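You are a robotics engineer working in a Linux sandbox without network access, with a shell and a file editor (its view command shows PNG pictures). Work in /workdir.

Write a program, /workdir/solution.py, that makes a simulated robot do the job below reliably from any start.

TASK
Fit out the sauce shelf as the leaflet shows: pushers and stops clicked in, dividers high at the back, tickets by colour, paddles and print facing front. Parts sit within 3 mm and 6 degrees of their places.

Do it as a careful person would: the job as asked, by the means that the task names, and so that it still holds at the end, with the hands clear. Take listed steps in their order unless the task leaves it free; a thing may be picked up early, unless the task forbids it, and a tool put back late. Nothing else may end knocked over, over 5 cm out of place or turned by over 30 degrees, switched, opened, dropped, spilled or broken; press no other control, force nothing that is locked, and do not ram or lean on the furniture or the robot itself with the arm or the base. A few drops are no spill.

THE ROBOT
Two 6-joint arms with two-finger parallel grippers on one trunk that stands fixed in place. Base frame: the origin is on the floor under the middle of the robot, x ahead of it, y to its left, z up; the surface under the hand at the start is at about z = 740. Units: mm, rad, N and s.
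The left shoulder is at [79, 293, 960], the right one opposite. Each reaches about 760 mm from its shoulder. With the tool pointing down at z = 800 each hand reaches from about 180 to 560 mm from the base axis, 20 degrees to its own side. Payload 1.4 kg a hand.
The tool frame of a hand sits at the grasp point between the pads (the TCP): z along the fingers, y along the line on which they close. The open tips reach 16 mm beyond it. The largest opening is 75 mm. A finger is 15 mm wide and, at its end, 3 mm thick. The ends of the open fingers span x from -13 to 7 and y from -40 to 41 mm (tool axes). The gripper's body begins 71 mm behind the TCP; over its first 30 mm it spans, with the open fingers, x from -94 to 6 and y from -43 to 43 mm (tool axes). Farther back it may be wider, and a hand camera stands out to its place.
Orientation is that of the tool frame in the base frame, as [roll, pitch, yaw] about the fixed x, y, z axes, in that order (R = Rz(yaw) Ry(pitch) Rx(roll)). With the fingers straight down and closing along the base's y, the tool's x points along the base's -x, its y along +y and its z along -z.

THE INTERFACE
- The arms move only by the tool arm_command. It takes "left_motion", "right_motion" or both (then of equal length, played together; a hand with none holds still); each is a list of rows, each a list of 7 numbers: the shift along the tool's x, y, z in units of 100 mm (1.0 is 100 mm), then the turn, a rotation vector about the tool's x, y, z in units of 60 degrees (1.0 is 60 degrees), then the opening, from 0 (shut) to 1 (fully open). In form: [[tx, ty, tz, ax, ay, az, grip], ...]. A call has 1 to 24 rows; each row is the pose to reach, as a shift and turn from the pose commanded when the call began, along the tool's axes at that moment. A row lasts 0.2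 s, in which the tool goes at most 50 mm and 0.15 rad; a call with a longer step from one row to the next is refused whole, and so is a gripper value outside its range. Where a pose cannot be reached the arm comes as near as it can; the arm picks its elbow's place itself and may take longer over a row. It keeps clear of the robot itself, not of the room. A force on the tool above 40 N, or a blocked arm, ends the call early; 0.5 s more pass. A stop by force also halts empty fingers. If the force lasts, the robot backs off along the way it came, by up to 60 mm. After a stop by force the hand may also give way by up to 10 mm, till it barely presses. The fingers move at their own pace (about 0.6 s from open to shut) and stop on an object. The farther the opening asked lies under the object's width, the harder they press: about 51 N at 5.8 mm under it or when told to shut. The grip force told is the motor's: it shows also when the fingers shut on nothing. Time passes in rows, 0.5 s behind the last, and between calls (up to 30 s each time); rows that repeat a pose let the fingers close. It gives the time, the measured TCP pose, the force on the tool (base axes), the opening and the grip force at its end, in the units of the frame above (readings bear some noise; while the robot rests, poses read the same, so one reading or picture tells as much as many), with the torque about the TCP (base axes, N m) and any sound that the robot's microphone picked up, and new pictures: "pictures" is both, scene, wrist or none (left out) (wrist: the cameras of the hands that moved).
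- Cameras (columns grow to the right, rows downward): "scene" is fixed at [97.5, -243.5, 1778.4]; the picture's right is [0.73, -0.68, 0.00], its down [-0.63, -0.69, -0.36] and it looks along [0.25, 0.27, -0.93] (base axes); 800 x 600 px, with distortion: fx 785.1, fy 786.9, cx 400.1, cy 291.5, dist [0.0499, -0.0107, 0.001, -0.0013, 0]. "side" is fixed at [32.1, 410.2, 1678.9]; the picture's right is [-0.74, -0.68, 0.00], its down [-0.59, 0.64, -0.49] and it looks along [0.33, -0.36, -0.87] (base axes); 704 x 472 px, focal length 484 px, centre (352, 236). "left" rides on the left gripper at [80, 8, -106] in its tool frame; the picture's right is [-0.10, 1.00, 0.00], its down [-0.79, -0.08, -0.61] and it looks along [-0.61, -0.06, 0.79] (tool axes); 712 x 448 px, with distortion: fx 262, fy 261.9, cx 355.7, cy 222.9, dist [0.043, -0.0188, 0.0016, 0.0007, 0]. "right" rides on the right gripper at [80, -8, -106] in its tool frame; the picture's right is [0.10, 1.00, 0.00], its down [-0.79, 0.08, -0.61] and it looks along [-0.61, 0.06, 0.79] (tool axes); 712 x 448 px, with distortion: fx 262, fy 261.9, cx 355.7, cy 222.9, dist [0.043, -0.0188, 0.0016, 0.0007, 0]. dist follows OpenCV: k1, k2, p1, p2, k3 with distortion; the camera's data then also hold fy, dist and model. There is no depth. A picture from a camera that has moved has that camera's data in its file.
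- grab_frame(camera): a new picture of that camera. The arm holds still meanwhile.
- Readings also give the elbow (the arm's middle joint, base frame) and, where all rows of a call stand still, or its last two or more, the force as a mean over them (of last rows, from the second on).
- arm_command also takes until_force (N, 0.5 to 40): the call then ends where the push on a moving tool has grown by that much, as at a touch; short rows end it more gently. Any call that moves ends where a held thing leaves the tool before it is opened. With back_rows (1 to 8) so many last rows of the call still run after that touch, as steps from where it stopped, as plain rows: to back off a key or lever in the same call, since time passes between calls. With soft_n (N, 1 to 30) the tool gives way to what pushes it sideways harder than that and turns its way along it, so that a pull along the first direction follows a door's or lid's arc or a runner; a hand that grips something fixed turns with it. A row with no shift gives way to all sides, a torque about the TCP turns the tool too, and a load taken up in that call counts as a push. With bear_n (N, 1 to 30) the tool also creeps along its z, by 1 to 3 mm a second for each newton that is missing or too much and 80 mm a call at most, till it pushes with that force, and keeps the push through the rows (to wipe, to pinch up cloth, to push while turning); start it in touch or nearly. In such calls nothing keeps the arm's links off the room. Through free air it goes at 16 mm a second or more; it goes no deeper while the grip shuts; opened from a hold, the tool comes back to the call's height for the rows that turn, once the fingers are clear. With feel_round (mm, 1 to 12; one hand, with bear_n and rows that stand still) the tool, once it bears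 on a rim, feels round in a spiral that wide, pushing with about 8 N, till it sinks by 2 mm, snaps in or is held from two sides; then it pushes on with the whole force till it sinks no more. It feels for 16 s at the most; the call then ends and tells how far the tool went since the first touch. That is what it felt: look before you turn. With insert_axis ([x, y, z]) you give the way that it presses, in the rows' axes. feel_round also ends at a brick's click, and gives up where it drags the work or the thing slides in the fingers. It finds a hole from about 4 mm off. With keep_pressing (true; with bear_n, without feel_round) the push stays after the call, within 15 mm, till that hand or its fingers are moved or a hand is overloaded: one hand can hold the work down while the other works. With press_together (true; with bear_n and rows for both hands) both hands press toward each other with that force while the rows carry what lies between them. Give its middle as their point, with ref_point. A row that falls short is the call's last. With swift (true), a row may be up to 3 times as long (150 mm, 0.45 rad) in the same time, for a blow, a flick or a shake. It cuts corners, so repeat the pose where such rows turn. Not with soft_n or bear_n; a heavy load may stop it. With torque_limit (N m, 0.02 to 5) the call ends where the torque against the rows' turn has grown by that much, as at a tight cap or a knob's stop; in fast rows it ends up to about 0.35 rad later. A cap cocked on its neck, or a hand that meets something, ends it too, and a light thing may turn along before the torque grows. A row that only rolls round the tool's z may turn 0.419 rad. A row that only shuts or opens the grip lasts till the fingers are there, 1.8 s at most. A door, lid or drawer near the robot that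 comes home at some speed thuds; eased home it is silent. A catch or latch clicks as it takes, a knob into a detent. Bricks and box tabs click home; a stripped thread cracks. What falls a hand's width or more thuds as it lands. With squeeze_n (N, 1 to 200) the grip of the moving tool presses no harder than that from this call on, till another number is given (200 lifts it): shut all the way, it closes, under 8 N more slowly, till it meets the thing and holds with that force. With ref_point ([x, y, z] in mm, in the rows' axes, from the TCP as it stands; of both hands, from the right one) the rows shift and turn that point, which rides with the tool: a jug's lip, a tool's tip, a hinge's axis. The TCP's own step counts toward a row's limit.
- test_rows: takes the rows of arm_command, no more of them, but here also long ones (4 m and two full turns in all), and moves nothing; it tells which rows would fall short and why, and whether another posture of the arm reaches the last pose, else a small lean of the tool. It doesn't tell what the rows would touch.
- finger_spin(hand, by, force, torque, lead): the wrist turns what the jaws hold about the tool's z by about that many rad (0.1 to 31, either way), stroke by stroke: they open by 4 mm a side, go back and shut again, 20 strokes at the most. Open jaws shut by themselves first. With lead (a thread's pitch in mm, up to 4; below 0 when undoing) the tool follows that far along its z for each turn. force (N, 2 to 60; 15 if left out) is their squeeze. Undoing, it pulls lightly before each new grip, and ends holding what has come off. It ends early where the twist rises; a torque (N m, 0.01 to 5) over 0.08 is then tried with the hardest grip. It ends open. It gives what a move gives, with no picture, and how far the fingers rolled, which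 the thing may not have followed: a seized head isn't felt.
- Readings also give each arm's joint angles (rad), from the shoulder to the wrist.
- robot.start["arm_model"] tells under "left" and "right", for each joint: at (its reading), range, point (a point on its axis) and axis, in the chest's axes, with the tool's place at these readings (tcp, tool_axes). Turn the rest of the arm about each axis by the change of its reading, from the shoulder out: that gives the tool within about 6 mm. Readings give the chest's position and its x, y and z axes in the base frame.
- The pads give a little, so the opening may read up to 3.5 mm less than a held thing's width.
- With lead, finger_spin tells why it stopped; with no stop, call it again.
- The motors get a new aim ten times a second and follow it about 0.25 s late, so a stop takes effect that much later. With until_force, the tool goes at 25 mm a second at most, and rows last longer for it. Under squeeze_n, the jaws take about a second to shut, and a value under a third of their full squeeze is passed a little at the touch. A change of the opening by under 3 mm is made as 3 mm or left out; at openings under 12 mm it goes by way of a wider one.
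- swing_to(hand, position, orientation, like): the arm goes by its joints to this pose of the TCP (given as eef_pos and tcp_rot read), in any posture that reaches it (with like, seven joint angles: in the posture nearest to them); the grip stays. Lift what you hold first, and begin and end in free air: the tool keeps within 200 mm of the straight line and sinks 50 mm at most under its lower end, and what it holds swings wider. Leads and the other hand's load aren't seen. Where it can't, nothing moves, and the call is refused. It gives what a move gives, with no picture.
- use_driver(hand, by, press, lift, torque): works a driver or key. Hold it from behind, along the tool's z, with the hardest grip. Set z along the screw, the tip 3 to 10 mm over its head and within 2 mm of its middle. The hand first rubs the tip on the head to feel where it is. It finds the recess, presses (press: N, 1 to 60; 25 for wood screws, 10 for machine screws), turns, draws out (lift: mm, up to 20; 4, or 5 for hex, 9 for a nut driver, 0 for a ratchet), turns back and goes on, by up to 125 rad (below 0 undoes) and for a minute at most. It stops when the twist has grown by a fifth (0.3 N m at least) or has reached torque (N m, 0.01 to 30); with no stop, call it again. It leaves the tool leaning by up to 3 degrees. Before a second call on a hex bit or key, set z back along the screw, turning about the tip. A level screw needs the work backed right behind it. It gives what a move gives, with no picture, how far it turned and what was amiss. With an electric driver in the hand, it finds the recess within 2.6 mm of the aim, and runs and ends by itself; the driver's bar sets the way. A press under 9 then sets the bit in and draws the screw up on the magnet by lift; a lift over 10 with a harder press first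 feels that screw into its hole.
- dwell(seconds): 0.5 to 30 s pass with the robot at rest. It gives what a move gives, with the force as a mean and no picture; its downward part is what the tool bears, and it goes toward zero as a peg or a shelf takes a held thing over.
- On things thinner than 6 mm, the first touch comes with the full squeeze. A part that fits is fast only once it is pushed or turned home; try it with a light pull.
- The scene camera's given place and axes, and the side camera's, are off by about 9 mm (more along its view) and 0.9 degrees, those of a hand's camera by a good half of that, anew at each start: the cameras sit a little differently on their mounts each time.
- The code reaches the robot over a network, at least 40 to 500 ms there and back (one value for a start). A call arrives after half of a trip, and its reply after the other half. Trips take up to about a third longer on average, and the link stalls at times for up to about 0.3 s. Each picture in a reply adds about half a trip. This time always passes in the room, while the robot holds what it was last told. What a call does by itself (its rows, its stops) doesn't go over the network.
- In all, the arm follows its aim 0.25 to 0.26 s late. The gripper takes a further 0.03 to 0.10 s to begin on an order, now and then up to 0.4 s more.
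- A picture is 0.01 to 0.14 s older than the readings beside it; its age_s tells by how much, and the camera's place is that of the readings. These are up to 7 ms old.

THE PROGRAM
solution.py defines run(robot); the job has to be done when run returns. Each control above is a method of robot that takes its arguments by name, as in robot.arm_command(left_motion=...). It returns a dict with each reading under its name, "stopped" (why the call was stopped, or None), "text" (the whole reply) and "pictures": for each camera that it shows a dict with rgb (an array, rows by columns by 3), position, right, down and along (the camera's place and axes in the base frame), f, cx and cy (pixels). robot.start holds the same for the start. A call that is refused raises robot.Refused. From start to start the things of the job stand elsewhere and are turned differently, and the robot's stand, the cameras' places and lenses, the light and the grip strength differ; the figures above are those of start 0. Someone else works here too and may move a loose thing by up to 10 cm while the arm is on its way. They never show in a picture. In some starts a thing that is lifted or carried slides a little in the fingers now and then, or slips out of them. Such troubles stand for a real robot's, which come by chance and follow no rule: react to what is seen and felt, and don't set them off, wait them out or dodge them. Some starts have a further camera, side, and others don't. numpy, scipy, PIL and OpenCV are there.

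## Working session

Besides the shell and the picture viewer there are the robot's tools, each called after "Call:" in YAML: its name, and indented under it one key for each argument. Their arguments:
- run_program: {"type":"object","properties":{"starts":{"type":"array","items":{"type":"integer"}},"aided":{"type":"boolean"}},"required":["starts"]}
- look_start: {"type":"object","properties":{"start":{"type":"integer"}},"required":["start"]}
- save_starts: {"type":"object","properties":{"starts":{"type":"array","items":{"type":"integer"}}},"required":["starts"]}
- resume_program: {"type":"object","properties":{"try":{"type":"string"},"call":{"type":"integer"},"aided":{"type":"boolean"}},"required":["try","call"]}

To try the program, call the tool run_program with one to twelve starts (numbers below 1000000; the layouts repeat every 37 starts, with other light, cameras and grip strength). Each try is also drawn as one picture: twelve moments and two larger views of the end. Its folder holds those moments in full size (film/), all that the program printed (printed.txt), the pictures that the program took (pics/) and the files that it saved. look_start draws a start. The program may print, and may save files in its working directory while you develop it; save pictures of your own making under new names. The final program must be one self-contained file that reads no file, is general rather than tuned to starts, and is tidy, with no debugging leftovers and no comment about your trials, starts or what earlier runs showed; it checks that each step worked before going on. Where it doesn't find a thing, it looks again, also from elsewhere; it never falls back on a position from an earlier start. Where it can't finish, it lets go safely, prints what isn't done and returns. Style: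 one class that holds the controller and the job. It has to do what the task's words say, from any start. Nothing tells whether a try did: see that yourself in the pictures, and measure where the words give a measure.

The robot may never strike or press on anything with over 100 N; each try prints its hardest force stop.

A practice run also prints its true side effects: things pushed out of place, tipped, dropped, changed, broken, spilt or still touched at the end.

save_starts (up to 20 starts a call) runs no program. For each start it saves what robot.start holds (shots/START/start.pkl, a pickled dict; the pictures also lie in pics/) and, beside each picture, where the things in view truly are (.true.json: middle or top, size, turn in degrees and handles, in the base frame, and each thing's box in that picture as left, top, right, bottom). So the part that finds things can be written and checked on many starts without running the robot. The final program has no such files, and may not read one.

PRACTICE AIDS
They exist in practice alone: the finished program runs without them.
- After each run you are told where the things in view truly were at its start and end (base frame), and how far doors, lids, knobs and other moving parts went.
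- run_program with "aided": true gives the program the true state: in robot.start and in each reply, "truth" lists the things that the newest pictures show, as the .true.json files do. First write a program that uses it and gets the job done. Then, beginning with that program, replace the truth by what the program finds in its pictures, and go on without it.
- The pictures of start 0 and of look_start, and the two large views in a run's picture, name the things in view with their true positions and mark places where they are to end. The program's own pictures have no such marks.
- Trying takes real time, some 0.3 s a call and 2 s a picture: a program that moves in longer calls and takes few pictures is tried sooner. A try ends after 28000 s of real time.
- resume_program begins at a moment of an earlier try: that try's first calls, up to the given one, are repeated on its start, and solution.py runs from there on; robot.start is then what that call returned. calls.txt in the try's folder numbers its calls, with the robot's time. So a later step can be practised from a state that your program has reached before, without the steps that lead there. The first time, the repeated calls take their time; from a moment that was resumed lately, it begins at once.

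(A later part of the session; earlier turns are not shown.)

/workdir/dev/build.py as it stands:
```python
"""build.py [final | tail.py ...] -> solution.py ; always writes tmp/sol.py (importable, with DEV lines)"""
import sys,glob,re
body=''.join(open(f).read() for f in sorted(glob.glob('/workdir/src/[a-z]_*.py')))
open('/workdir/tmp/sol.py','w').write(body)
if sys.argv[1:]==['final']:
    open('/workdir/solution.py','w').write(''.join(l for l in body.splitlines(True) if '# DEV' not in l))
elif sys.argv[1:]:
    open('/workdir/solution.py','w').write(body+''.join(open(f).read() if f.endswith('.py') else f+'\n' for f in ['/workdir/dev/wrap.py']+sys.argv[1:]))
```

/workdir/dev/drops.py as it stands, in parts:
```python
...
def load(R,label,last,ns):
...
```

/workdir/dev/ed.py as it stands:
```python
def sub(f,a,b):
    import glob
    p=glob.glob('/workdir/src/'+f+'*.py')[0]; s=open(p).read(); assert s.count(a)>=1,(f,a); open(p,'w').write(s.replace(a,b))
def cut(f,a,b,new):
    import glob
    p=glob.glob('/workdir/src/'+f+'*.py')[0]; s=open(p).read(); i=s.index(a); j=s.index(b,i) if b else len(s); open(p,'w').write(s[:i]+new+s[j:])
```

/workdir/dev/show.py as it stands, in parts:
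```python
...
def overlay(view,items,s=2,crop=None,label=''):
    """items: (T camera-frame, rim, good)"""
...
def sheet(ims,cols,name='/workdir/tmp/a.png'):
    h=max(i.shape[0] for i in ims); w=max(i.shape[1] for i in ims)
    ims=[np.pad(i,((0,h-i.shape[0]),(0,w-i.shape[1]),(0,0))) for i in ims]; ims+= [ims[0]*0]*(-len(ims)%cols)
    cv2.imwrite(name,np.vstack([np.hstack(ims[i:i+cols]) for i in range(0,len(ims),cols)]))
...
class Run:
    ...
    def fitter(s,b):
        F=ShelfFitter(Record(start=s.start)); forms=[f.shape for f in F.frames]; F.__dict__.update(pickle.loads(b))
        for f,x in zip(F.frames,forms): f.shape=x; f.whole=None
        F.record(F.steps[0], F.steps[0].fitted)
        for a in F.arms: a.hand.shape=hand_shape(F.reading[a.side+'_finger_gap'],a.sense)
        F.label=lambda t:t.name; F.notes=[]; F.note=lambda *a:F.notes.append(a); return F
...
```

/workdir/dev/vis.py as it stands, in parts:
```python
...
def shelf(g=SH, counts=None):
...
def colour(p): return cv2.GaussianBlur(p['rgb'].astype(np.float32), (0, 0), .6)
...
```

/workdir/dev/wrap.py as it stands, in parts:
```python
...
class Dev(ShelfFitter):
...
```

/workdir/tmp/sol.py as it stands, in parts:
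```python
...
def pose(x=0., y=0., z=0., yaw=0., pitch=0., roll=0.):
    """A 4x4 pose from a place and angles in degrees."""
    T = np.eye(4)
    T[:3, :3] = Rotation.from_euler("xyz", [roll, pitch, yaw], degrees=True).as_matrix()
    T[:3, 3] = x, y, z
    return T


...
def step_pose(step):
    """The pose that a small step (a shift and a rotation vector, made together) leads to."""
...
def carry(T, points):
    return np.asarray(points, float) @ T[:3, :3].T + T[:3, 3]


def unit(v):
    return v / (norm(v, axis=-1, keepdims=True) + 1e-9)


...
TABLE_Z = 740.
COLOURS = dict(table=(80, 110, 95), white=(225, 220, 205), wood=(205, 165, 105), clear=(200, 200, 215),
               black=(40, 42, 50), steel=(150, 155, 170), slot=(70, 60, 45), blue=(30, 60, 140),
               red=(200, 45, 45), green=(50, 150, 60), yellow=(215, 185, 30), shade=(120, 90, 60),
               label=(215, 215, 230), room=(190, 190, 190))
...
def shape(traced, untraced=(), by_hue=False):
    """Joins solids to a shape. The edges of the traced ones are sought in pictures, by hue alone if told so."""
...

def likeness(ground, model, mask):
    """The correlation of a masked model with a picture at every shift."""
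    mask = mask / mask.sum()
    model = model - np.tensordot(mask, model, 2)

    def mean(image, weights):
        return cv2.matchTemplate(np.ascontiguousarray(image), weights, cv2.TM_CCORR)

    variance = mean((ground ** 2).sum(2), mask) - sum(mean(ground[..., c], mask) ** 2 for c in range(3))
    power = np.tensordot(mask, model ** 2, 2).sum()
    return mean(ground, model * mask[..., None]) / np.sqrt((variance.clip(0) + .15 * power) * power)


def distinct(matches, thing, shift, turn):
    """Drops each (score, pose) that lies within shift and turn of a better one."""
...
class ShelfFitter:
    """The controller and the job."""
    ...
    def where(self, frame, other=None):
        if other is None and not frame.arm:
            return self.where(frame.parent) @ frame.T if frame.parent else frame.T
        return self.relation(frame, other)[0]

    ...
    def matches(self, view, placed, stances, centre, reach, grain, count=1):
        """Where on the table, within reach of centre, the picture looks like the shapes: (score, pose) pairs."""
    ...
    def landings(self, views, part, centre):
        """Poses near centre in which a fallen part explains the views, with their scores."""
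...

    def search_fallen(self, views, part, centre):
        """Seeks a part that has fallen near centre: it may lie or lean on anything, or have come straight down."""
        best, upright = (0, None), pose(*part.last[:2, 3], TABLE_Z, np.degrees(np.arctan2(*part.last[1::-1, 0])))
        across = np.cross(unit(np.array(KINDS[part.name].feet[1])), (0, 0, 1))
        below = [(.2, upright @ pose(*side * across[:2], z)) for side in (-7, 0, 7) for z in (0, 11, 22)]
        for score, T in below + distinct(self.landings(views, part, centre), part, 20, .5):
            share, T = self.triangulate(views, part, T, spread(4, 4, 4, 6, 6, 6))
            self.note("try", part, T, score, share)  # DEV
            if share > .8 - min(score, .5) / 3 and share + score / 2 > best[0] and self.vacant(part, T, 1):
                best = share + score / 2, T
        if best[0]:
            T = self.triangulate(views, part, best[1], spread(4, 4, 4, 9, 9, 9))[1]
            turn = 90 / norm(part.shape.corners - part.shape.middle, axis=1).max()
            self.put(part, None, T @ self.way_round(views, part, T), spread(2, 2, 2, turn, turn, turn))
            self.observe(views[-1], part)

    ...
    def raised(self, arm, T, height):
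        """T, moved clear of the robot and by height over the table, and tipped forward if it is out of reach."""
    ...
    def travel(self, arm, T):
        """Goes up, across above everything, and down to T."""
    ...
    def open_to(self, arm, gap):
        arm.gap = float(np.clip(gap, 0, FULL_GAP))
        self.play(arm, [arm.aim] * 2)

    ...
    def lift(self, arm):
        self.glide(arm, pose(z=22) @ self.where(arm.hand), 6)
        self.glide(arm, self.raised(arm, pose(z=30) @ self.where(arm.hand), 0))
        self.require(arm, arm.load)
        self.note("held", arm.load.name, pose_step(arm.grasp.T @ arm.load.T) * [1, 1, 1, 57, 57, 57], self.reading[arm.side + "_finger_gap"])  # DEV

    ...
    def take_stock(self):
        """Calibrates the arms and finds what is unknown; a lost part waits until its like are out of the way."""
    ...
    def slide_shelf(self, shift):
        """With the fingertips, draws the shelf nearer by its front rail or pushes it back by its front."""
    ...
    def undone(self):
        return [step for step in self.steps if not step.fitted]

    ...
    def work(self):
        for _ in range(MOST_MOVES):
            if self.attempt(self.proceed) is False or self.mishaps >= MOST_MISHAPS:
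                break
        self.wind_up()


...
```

View /workdir/tmp/a.png

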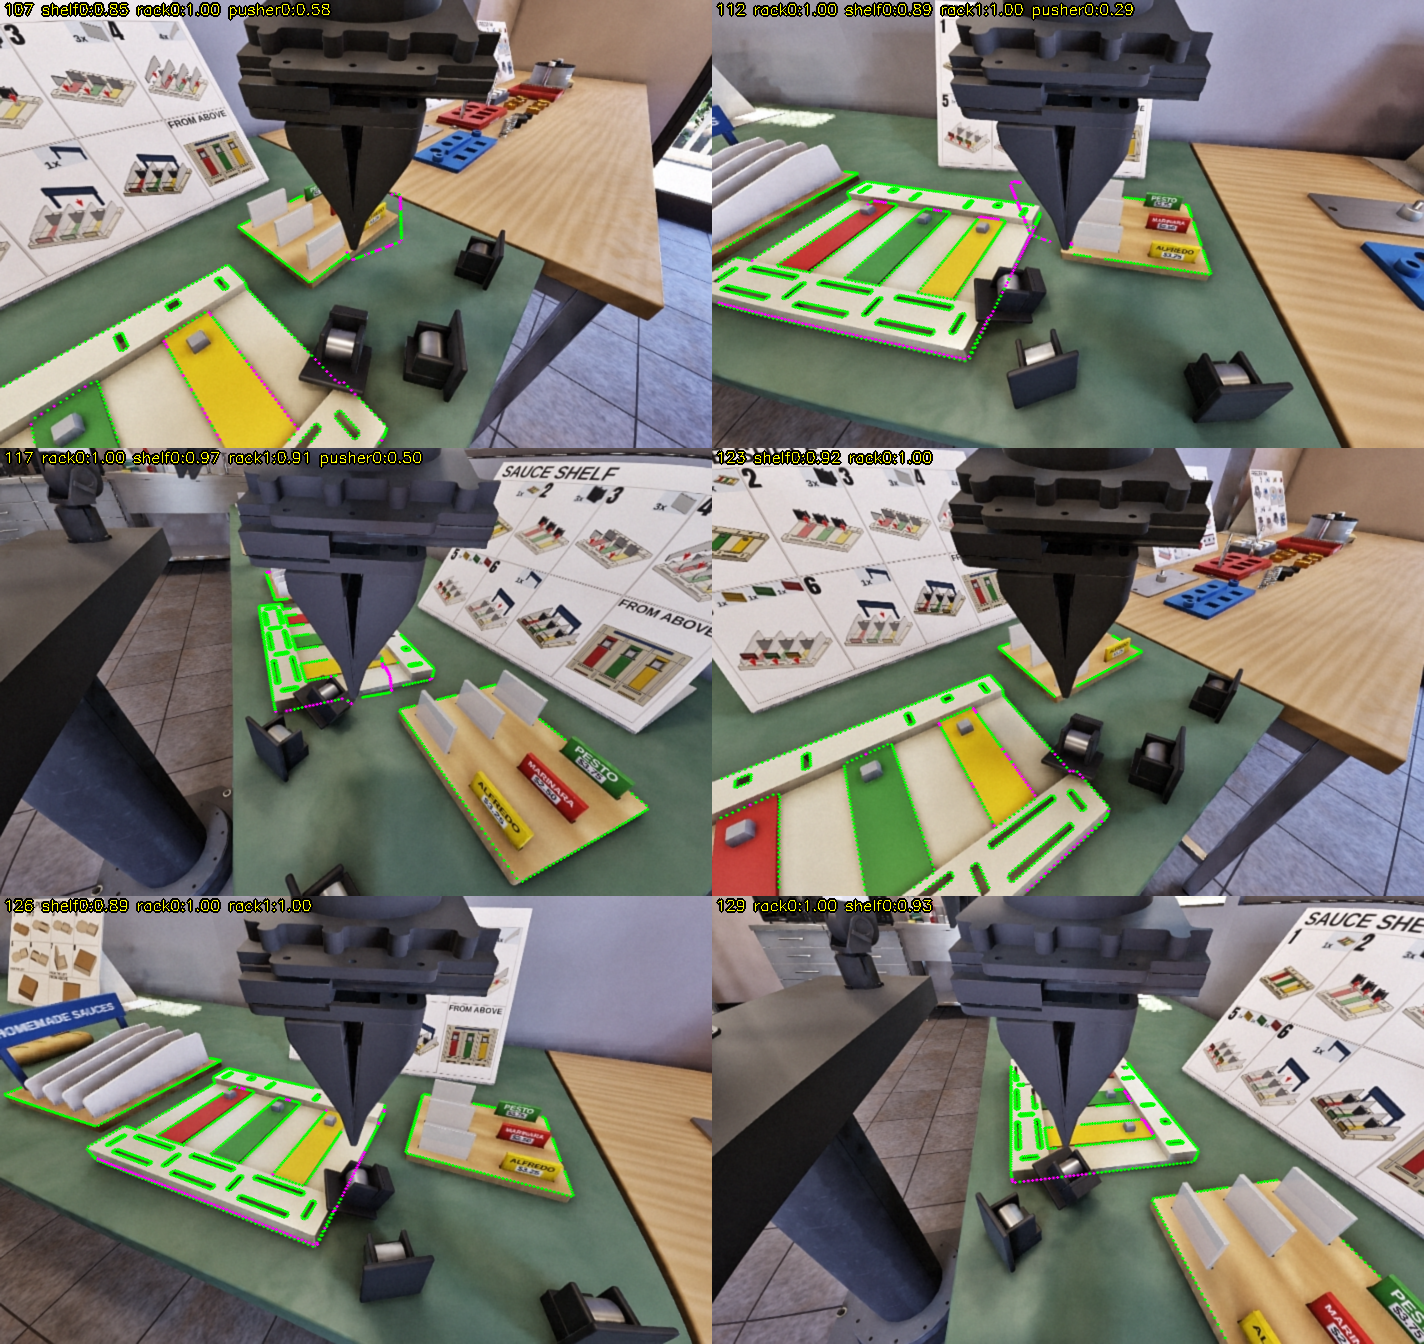

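```bash
cd /workdir && cat dev/fallen.py; echo ------; cat dev/drops.py; echo -----; cat dev/big.py; ls -la tmp/*.pkl tmp/drops* 2>/dev/null | head -20
```

```text
from drops import *
import time
NAME=dict(stop='front stop',divider='lane divider',header='header sign',ticket0='marinara',ticket1='pesto',ticket2='alfredo')
want=[int(a) for a in sys.argv[2:]]; done={}
for k,(R,label,last,ns,truth) in enumerate(cases()):
    if sys.argv[1]=='a' and k>=20 or sys.argv[1]=='b' and k<20: continue
    f='/workdir/tmp/fallen_%d.pkl'%k
    if want and k not in want:
        if os.path.exists(f): done[R.dir,label]=pickle.load(open(f,'rb'))
        continue
    F,views,part=load(R,label,last,ns); part.last=last
    for (d,l),T in done.items():
        if d==R.dir: F.put([f for f in F.frames if f.name==l[:-1]][int(l[-1])],None,T)
    F.notes.clear(); F.search_fallen(views,part,carry(last,part.shape.middle)[:2]); T=part.T; mid=(part.shape.corners.min(0)+part.shape.corners.max(0))/2
    b=max([x[3:] for x in F.notes if x[0]=='try'],key=lambda x:x[0]/2+x[1]); s='%d %s %.2f %.2f '%(k,label,*b)
    if T is not None:
        c=[(norm(carry(T,mid)-x['centre']),x['tilt'],np.degrees(np.arccos(T[2,2]))) for x in truth if NAME.get(label,NAME.get(label[:-1])) in x['name']]
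        s+='%.0f/%.0f:%.0f '%min(c)+'x%s'%T[:3,0].round(0).astype(int)
        if part.name=='ticket': s+=' L'+','.join('%.1f'%F.lettering(v,part,inv(v.T)@T) for v in views)
        goal=[st.goal for st in F.steps if any(p is part for p in st.parts)][-1]; t=time.time()
        m=F.plan(part,goal) or F.plan_pick(part,goal)
        s+=' | '+('%s %.0f %s'%(m.arm.side,m.cost,'over' if m.target[1] is None else 'goal' if m.target[1] is goal else 'rest') if m else 'NO PLAN')+' %.0fs'%(time.time()-t)
    print(s); done[R.dir,label]=T; pickle.dump(T,open(f,'wb'))
------
from show import *
def cases():
    for d in sorted(glob.glob('/workdir/runs/039*')):
        R=Run(d.split('/')[-1])
        for label,last,ns,truth in pickle.load(open(d+'/cases.pkl','rb')): yield R,label,last,ns,truth
def load(R,label,last,ns):
    views=[]
    for n in ns:
        F,v=R.at(n)
        for h in sorted(F.holders,key=lambda h:norm((h.T-v.T)[:3,3])): F.observe(v,h)
        views.append(v)
    part=[f for f in F.frames if f.name==label[:-1]][int(label[-1])]
    return F,views,part
-----
"""big.py a|b|N.. : fallen dividers/headers of runs 039, 048, 049 -> search results; sheet of failures (or all with V=1)"""
from drops import *
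import re,time
def all_cases():
    for R,label,last,ns,truth in cases():
        if label[0] in 'dh': yield R,label,last,ns
    for d in sorted(glob.glob('/workdir/runs/04[289]*')+glob.glob('/workdir/runs/050*')):
        R=Run(d.split('/')[-1])
        for n in re.findall(r'^\[(\d+)\] MISHAP.*(?:purpose|left the tool)',open(d+'/log.txt').read(),re.M):
            ns=[k for k in R.snaps if k>int(n)][:3]; F=R.fitter(zlib.decompress(R.snaps[ns[0]][4])); p=F.move.part
            if p.name[0] in 'dh' and not F.held(p): yield R,p.name+str([f is p for f in F.frames if f.name==p.name].index(True)),p.last,ns
ims=[]; arg=sys.argv[1:]
for k,(R,label,last,ns) in enumerate(all_cases()):
    if not (str(k) in arg or 'ab'[k%2] in arg): continue
    F,views,part=load(R,label,last,ns); part.last=last; part.T=None; F.notes.clear(); t=time.time()
    F.search_fallen(views,part,carry(last,part.shape.middle)[:2]); tries=[x[2:] for x in F.notes if x[0]=='try']
    b=max(tries,key=lambda x:x[1]/2+x[2]); T=b[0] if part.T is None else part.T
    print(k,R.dir[-12:].replace('start',''),label[0]+label[-1],'%.2f %.2f'%b[1:],'top %.2f %.2f'%max(x[1:] for x in tries),carry(T,part.shape.middle).round().astype(int),'%.0f'%np.degrees(np.arccos(T[2,2])),'' if part.T is not None else 'MISS',flush=True)
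    if os.environ.get('V')=='top': T=max(tries,key=lambda x:x[1])[0]
    ims+=[overlay(v,[(inv(v.T)@T,Record(points=part.shape.points[::5]),None)],.8,(200,160),str(k)) for v in views]
if len(ims)<60 and os.environ.get('V'): sheet(ims,6)
-rw-r--r-- 1 agent agent    278 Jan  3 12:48 tmp/bp_0.pkl
-rw-r--r-- 1 agent agent    278 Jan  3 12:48 tmp/bp_1.pkl
-rw-r--r-- 1 agent agent    278 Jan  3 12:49 tmp/bp_11.pkl
-rw-r--r-- 1 agent agent    278 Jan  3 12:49 tmp/bp_12.pkl
-rw-r--r-- 1 agent agent    278 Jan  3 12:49 tmp/bp_13.pkl
-rw-r--r-- 1 agent agent    278 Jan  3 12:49 tmp/bp_14.pkl
-rw-r--r-- 1 agent agent    278 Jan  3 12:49 tmp/bp_16.pkl
-rw-r--r-- 1 agent agent    278 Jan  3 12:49 tmp/bp_17.pkl
-rw-r--r-- 1 agent agent    278 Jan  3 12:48 tmp/bp_2.pkl
-rw-r--r-- 1 agent agent    278 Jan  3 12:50 tmp/bp_21.pkl
-rw-r--r-- 1 agent agent    278 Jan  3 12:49 tmp/bp_22.pkl
-rw-r--r-- 1 agent agent    278 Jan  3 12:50 tmp/bp_23.pkl
-rw-r--r-- 1 agent agent    278 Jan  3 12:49 tmp/bp_24.pkl
-rw-r--r-- 1 agent agent    278 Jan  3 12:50 tmp/bp_25.pkl
-rw-r--r-- 1 agent agent    278 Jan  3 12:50 tmp/bp_26.pkl
-rw-r--r-- 1 agent agent    278 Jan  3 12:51 tmp/bp_27.pkl
-rw-r--r-- 1 agent agent    278 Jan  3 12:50 tmp/bp_28.pkl
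-rw-r--r-- 1 agent agent    278 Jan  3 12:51 tmp/bp_29.pkl
-rw-r--r-- 1 agent agent    278 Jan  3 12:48 tmp/bp_3.pkl
-rw-r--r-- 1 agent agent    278 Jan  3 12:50 tmp/bp_30.pkl
```

```bash
cd /workdir && export OMP_NUM_THREADS=1 && ls runs/039*/pics | head -3; ls runs/048*/pics | head -3; cat > tmp/q1.py <<'E'
import sys; sys.path.insert(0,'dev')
from drops import *
import time
R=Run('064_start7426')
F=R.fitter(zlib.decompress(R.snaps[107][4])); last=F.pushers[0].last
F,views,part=load(R,'pusher0',last,[107,112,117]); part.last=last; part.T=None; F.notes.clear(); t=time.time()
F.search_fallen(views,part,carry(last,part.shape.middle)[:2]); print(time.time()-t)
tries=[x[2:] for x in F.notes if x[0]=='try'][9:]
for T,sc,sh in tries: print(carry(T,part.shape.middle),T[2,:3],'%.2f %.2f'%(sc,sh))
ims=[]
for T,_,_ in tries[:4]:
    ims+=[overlay(v,[(inv(v.T)@T,Record(points=part.shape.points[::2]),None)],2,(200,200),'') for v in views]
ims+=[cv2.resize(cv2.cvtColor(((m[...,0].T[::-1,::-1]+1)*127).astype(np.uint8),cv2.COLOR_GRAY2BGR)[40:200,90:250],(200,200)) for m in F.maps]
sheet(ims,6)
E
python tmp/q1.py
```

```text
2.6093544960021973
[ 393.42 -199.56  763.24] [ 0.23 -0.78 -0.57] 0.78 0.36
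[ 395.39 -197.01  755.89] [-0.96 -0.15 -0.21] 0.76 0.35
[ 399.68 -203.89  746.29] [-0.95  0.08  0.3 ] 0.76 0.51
[ 399.43 -209.05  751.78] [-0.97  0.05  0.22] 0.76 0.31
[ 402.51 -203.97  743.51] [-0.8  -0.28  0.54] 0.75 0.35
[ 394.75 -204.24  750.41] [-0.85 -0.52  0.01] 0.75 0.35
[ 390.13 -203.7   761.12] [ 0.23 -0.24 -0.94] 0.75 0.28
[ 394.49 -200.92  757.39] [-0.27  0.14  0.95] 0.75 0.38ls: cannot access 'runs/039*/pics': No such file or directory
ls: cannot access 'runs/048*/pics': No such file or directory
```

View /workdir/tmp/a.png

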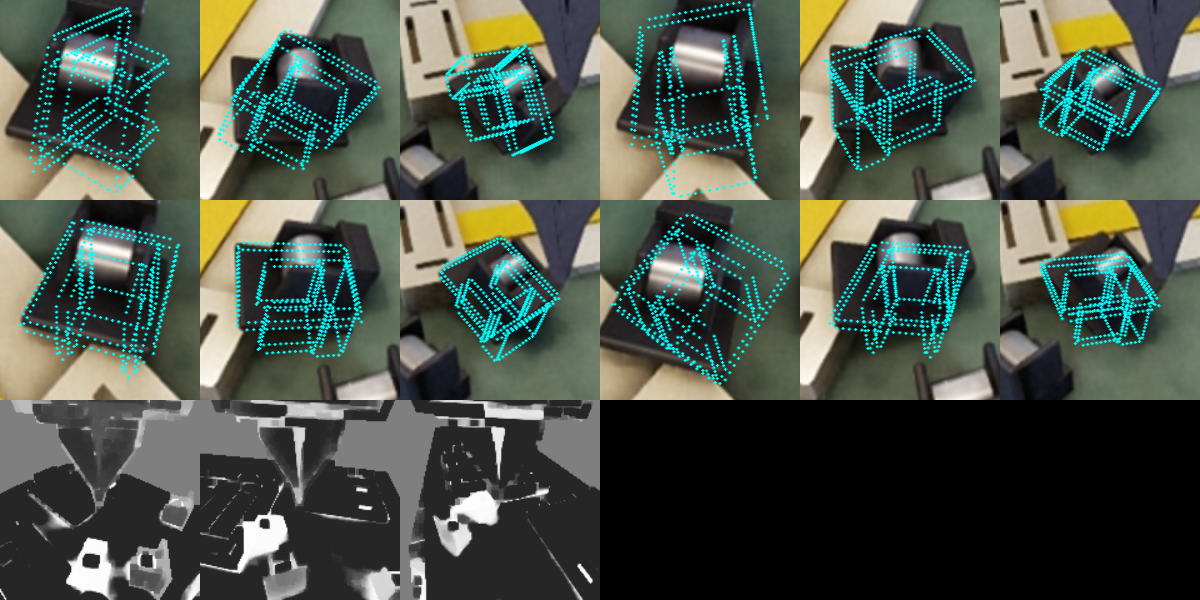

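```bash
cd /workdir && export OMP_NUM_THREADS=1 && cp -r src tmp/src_064 && tail -n 40 dev/x2.py dev/x3.py dev/x4.py dev/x5.py && cat > tmp/e1.py <<'E'
import sys; sys.path.insert(0,'dev')
from ed import *
sub('d_','''    def search_fallen(self''','''    def tumbles(self, views, part, near):
        """Poses, with their scores, in which a bulky part that is turned any way near a pose looks like the views."""
        form, turns = part.shape, Rotation.from_quat(self.random.normal(size=(600, 4)))
        for scale in (.25, .12, 0):
            middle = carry(near, form.middle)
            ways = [step_pose(np.r_[0, 0, 0, turn]) @ pose(*-form.middle) for turn in turns.as_rotvec()]
            ways, scores = pose(*middle) @ np.array(ways), np.zeros(len(ways))
            weights, pulls = np.tile(.01 * np.eye(3), (len(ways), 1, 1)), np.zeros((len(ways), 3))
            for view in views:
                found = self.matches(view, [(form, np.eye(4))], pose(*-middle[:2], -TABLE_Z) @ ways, middle[:2], 24, 2)
                for k, (score, T) in enumerate(found):
                    ray = unit(carry(T, form.middle) - view.T[:3, 3])
                    across = np.eye(3) - np.outer(ray, ray)
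                    scores[k] += score / len(views)
                    weights[k] += across
                    pulls[k] += across @ (T - ways[k])[:3, 3]
            order = np.argsort(-scores)
            found = [(scores[k], pose(*np.linalg.solve(weights[k], pulls[k])) @ ways[k]) for k in order]
            found = distinct(found, part, 20, .5)
            near = found[0][1]
            turns = Rotation.from_matrix([T[:3, :3] for _, T in found] * 25)
            turns *= Rotation.from_rotvec(self.random.normal(0, scale, (len(turns), 3)))
        return found

    def search_fallen(self''')
sub('d_','''        for score, T in below + distinct(self.landings(views, part, centre), part, 20, .5):
''','''        poses = distinct(self.landings(views, part, centre), part, 20, .5)
        for score, T in self.tumbles(views, part, poses[0][1]) if part.name == "pusher" else below + poses:
''')
E
python tmp/e1.py; python dev/build.py; sed -i "s/\]\[9:\]/]/" tmp/q1.py; python tmp/q1.py
```

```text
==> dev/x2.py <==

def main(F):
    # how near may the hands come to each other?
    R = F.robot
    for name, A, B in (("V yaw90", pose(roll=45) @ tool_pose(0, 0, 0), pose(roll=-45) @ tool_pose(0, 0, 0, -90)),
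                       ("V yaw0", pose(roll=45) @ tool_pose(0, 0, 0), pose(roll=-45) @ tool_pose(0, 0, 0))):
        C = pose(430, 0, 950)
        F.left.gap = F.right.gap = 60
        def go(arm, T):
            F.play(arm, [joint_angles(arm.chain, T)])
        try:
            go(F.left, C @ B @ pose(z=-150)); go(F.right, C @ A @ pose(z=-12))
            for d in (80, 60, 45, 35, 25, 15, 5):
                go(F.left, C @ B @ pose(z=-d)); print(name, d, F.reading["left_contact_force"])
        except RuntimeError as e:
            print(name, d, e, F.lines[-1][-330:])
        F.snap(F.left.camera)
        go(F.left, C @ B @ pose(z=-150))

==> dev/x3.py <==

def main(F):
    F.take_stock()
    rng = np.random.default_rng(int(abs(F.left.errors[0, 3]) * 1e7)); cases = []
    s, t = rng.permutation(3), rng.permutation(3)
    for part in (F.stops[s[0]], F.tickets[t[0]], F.stops[s[1]], F.tickets[t[1]], F.dividers[0], F.header, F.dividers[1]):
        try:
            goal = [st.goal for st in F.steps if any(p is part for p in st.parts)][-1]
            move = F.plan(part, goal); arm = move.arm
            F.grip(arm, part, move.grasp); F.glide(arm, pose(z=22) @ F.where(arm.hand), 6)
            far = rng.choice([8, 25, 70, 130]); way = unit((F.shelf.T - F.where(part))[:2, 3]) * far + rng.normal(0, 5, 2)
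            if far > 10: F.glide(arm, F.raised(arm, F.where(arm.hand), 50 if far < 30 else 82))
            F.glide(arm, pose(*way) @ F.where(arm.hand))
            F.open_to(arm, arm.grasp.width + 8)
            F.put(part, None, F.where(part)); arm.load = None; last = part.T; part.T = None
            F.back_off(arm)
            views = F.views_round(carry(last, part.shape.middle)[:2], [])
            cases.append((F.label(part), last, [v.n for v in views], F.robot.last.get("truth")))
        except (RuntimeError, AttributeError) as e:
            F.say("oops", e); [F.back_off(a) for a in F.arms]
    pickle.dump(cases, open("cases.pkl", "wb"))

==> dev/x4.py <==

def hook(F):
    def drop(s, arm):
        s.lifts = getattr(s, "lifts", []) + [arm.load.name]
        if getattr(arm.load, "dropped", False) or s.lifts.count(arm.load.name) != s.when.get(arm.load.name, 1): return ShelfFitter.lift(s, arm)
        arm.load.dropped = True
        s.glide(arm, pose(z=22) @ s.where(arm.hand), 6)
        s.glide(arm, pose(*s.random.choice([-1, 1], 2) * s.random.uniform(4, 9, 2), s.random.uniform(10, 30)) @ s.where(arm.hand))
        pivot = pose(*s.where(arm.hand)[:3, 3]); a = s.random.choice([-1, 1]) * s.random.uniform(6, 14)
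        s.glide(arm, pivot @ (pose(pitch=a) if arm.grasp.width > 20 else pose(roll=a / 2)) @ inv(pivot) @ s.where(arm.hand))
        s.open_to(arm, arm.grasp.width + 14); s.glide(arm, pose(z=30) @ s.where(arm.hand)); s.open_to(arm, 0)
        raise RuntimeError("dropped on purpose")
    Dev.lift = drop
def main(F):
    hook(F)
    if not RESUME:
        F.take_stock()
        rng = F.random = np.random.default_rng(int(abs(F.left.errors[0, 3]) * 1e7))
        F.when = dict(divider=rng.integers(1, 5), stop=rng.integers(1, 4), ticket=rng.integers(1, 4), pusher=rng.integers(1, 4))
        steps = dict(s=F.steps[3 + rng.integers(3)], d=F.steps[6 + rng.integers(4)], t=F.steps[10 + rng.integers(3)], h=F.steps[13])
        
        F.steps = [steps[k] for k in WHICH] if WHICH.islower() else [st for st in F.steps if st.parts[0].name[0].upper() in WHICH]
    F.work()

==> dev/x5.py <==

def give_up(self, arm, holder, T): raise RuntimeError('test of giving up')
def main(F):
    global MOST_MISHAPS
    MOST_MISHAPS = 1
    Dev.seat = give_up
    F.work()
20.110344886779785
[ 405.24 -208.95  763.6 ] [ 0.88 -0.01  0.47] 0.62 0.79
[ 400.58 -210.35  757.39] [ 0.01 -0.02  1.  ] 0.61 0.48
[ 403.61 -211.86  763.41] [ 0.99 -0.15  0.04] 0.59 0.38
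[ 397.44 -201.69  762.57] [0.97 0.25 0.09] 0.59 0.28
[ 391.75 -209.39  766.37] [ 1.   -0.08  0.01] 0.58 0.49
[ 399.66 -212.93  762.15] [ 0.99 -0.17 -0.03] 0.57 0.37
[ 401.77 -202.13  763.26] [ 0.8  -0.02  0.6 ] 0.57 0.52
[ 395.7  -204.55  766.23] [0.64 0.17 0.75] 0.53 0.43
```

View /workdir/tmp/a.png

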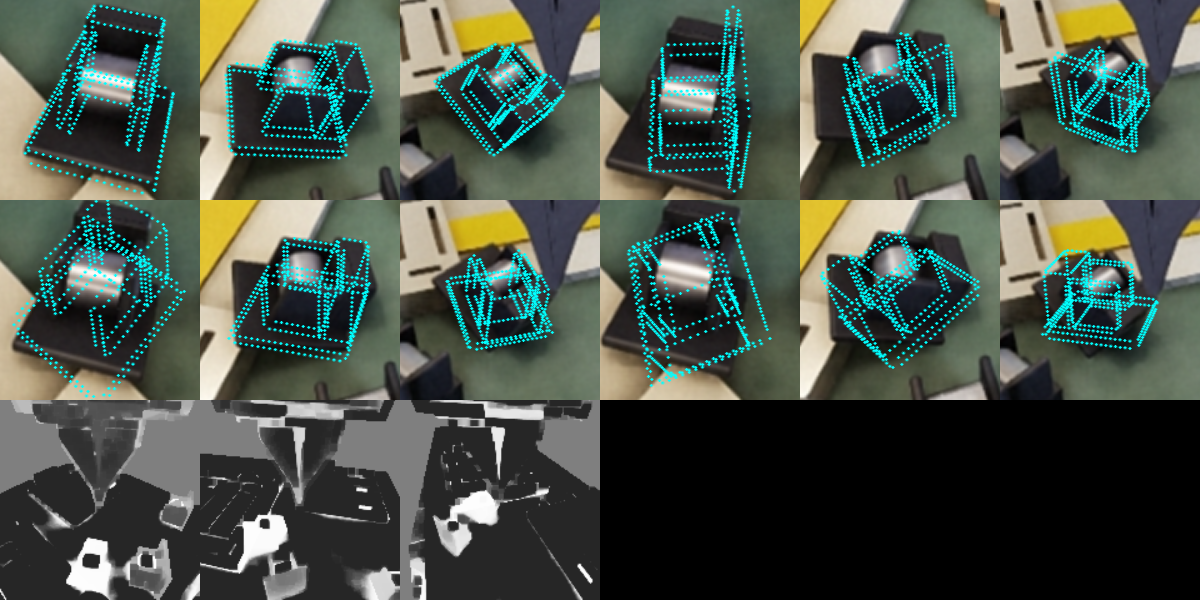

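```bash
cd /workdir && export OMP_NUM_THREADS=1 && cat > tmp/e1.py <<'E'
import sys; sys.path.insert(0,'dev')
from ed import *
sub('d_','''            for view in views:
                found = self.matches(view, [(form''','''            for view in map(dimmed, views):
                found = self.matches(view, [(form''')
sub('b_','''def likeness(''','''def dimmed(view):
    """A view in which all that isn't dark has the table's colour."""
    light = (view.image.max(2, keepdims=True).clip(40, 110) - 50) / 60
    return Record(**dict(vars(view), image=light * COLOURS["table"] + (1 - light) * COLOURS["black"]))


def likeness(''')
E
python tmp/e1.py; python dev/build.py; python tmp/q1.py
cat > dev/x8.py <<'E'

def main(F):
    global MOST_MISHAPS
    MOST_MISHAPS = 10
    def drop(s, arm):
        ShelfFitter.lift(s, arm)
        part = arm.load; part.drops = getattr(part, "drops", 0) + 1
        if part.drops > 2: return
        rng = s.rng
        spot = (rng.uniform(-95, 80), rng.uniform(-180, -125)) if part.drops == 1 else (rng.uniform(-80, 85), rng.uniform(-130, 100))
        here = s.where(arm.hand)
        s.travel(arm, s.raised(arm, pose(*(carry(s.shelf.T, (*spot, 0)) - carry(s.where(part), part.shape.middle))[:2]) @ here, 95))
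        s.open_to(arm, arm.grasp.width + 14); s.open_to(arm, 0)
        raise RuntimeError("dropped on purpose")
    Dev.lift = drop
    F.take_stock()
    F.rng = np.random.default_rng(int(abs(F.left.errors[0, 3]) * 1e7))
    F.steps = F.steps[:3]
    Dev.slide_shelf = lambda s, shift: ShelfFitter.slide_shelf(s, shift) if s.undone() and s.mishaps < 10 else setattr(s, 'drawn', 0)
    F.work()
E
python dev/build.py dev/x8.py
```

```text
21.263121366500854
[ 405.16 -208.9   763.6 ] [ 0.88 -0.01  0.47] 0.63 0.78
[ 404.36 -214.87  758.74] [-0.73 -0.64 -0.23] 0.62 0.39
[ 405.4  -209.11  763.41] [ 0.87 -0.    0.49] 0.61 0.84
[ 396.14 -204.67  764.18] [0.92 0.37 0.08] 0.59 0.33
[ 400.78 -210.53  758.17] [-0.   -0.04  1.  ] 0.59 0.46
[ 402.13 -203.68  742.06] [-0.79 -0.62 -0.03] 0.59 0.41
[ 402.69 -213.91  763.74] [ 0.98 -0.18 -0.  ] 0.58 0.37
[ 399.94 -211.92  761.88] [-0.51 -0.76 -0.41] 0.58 0.36
```

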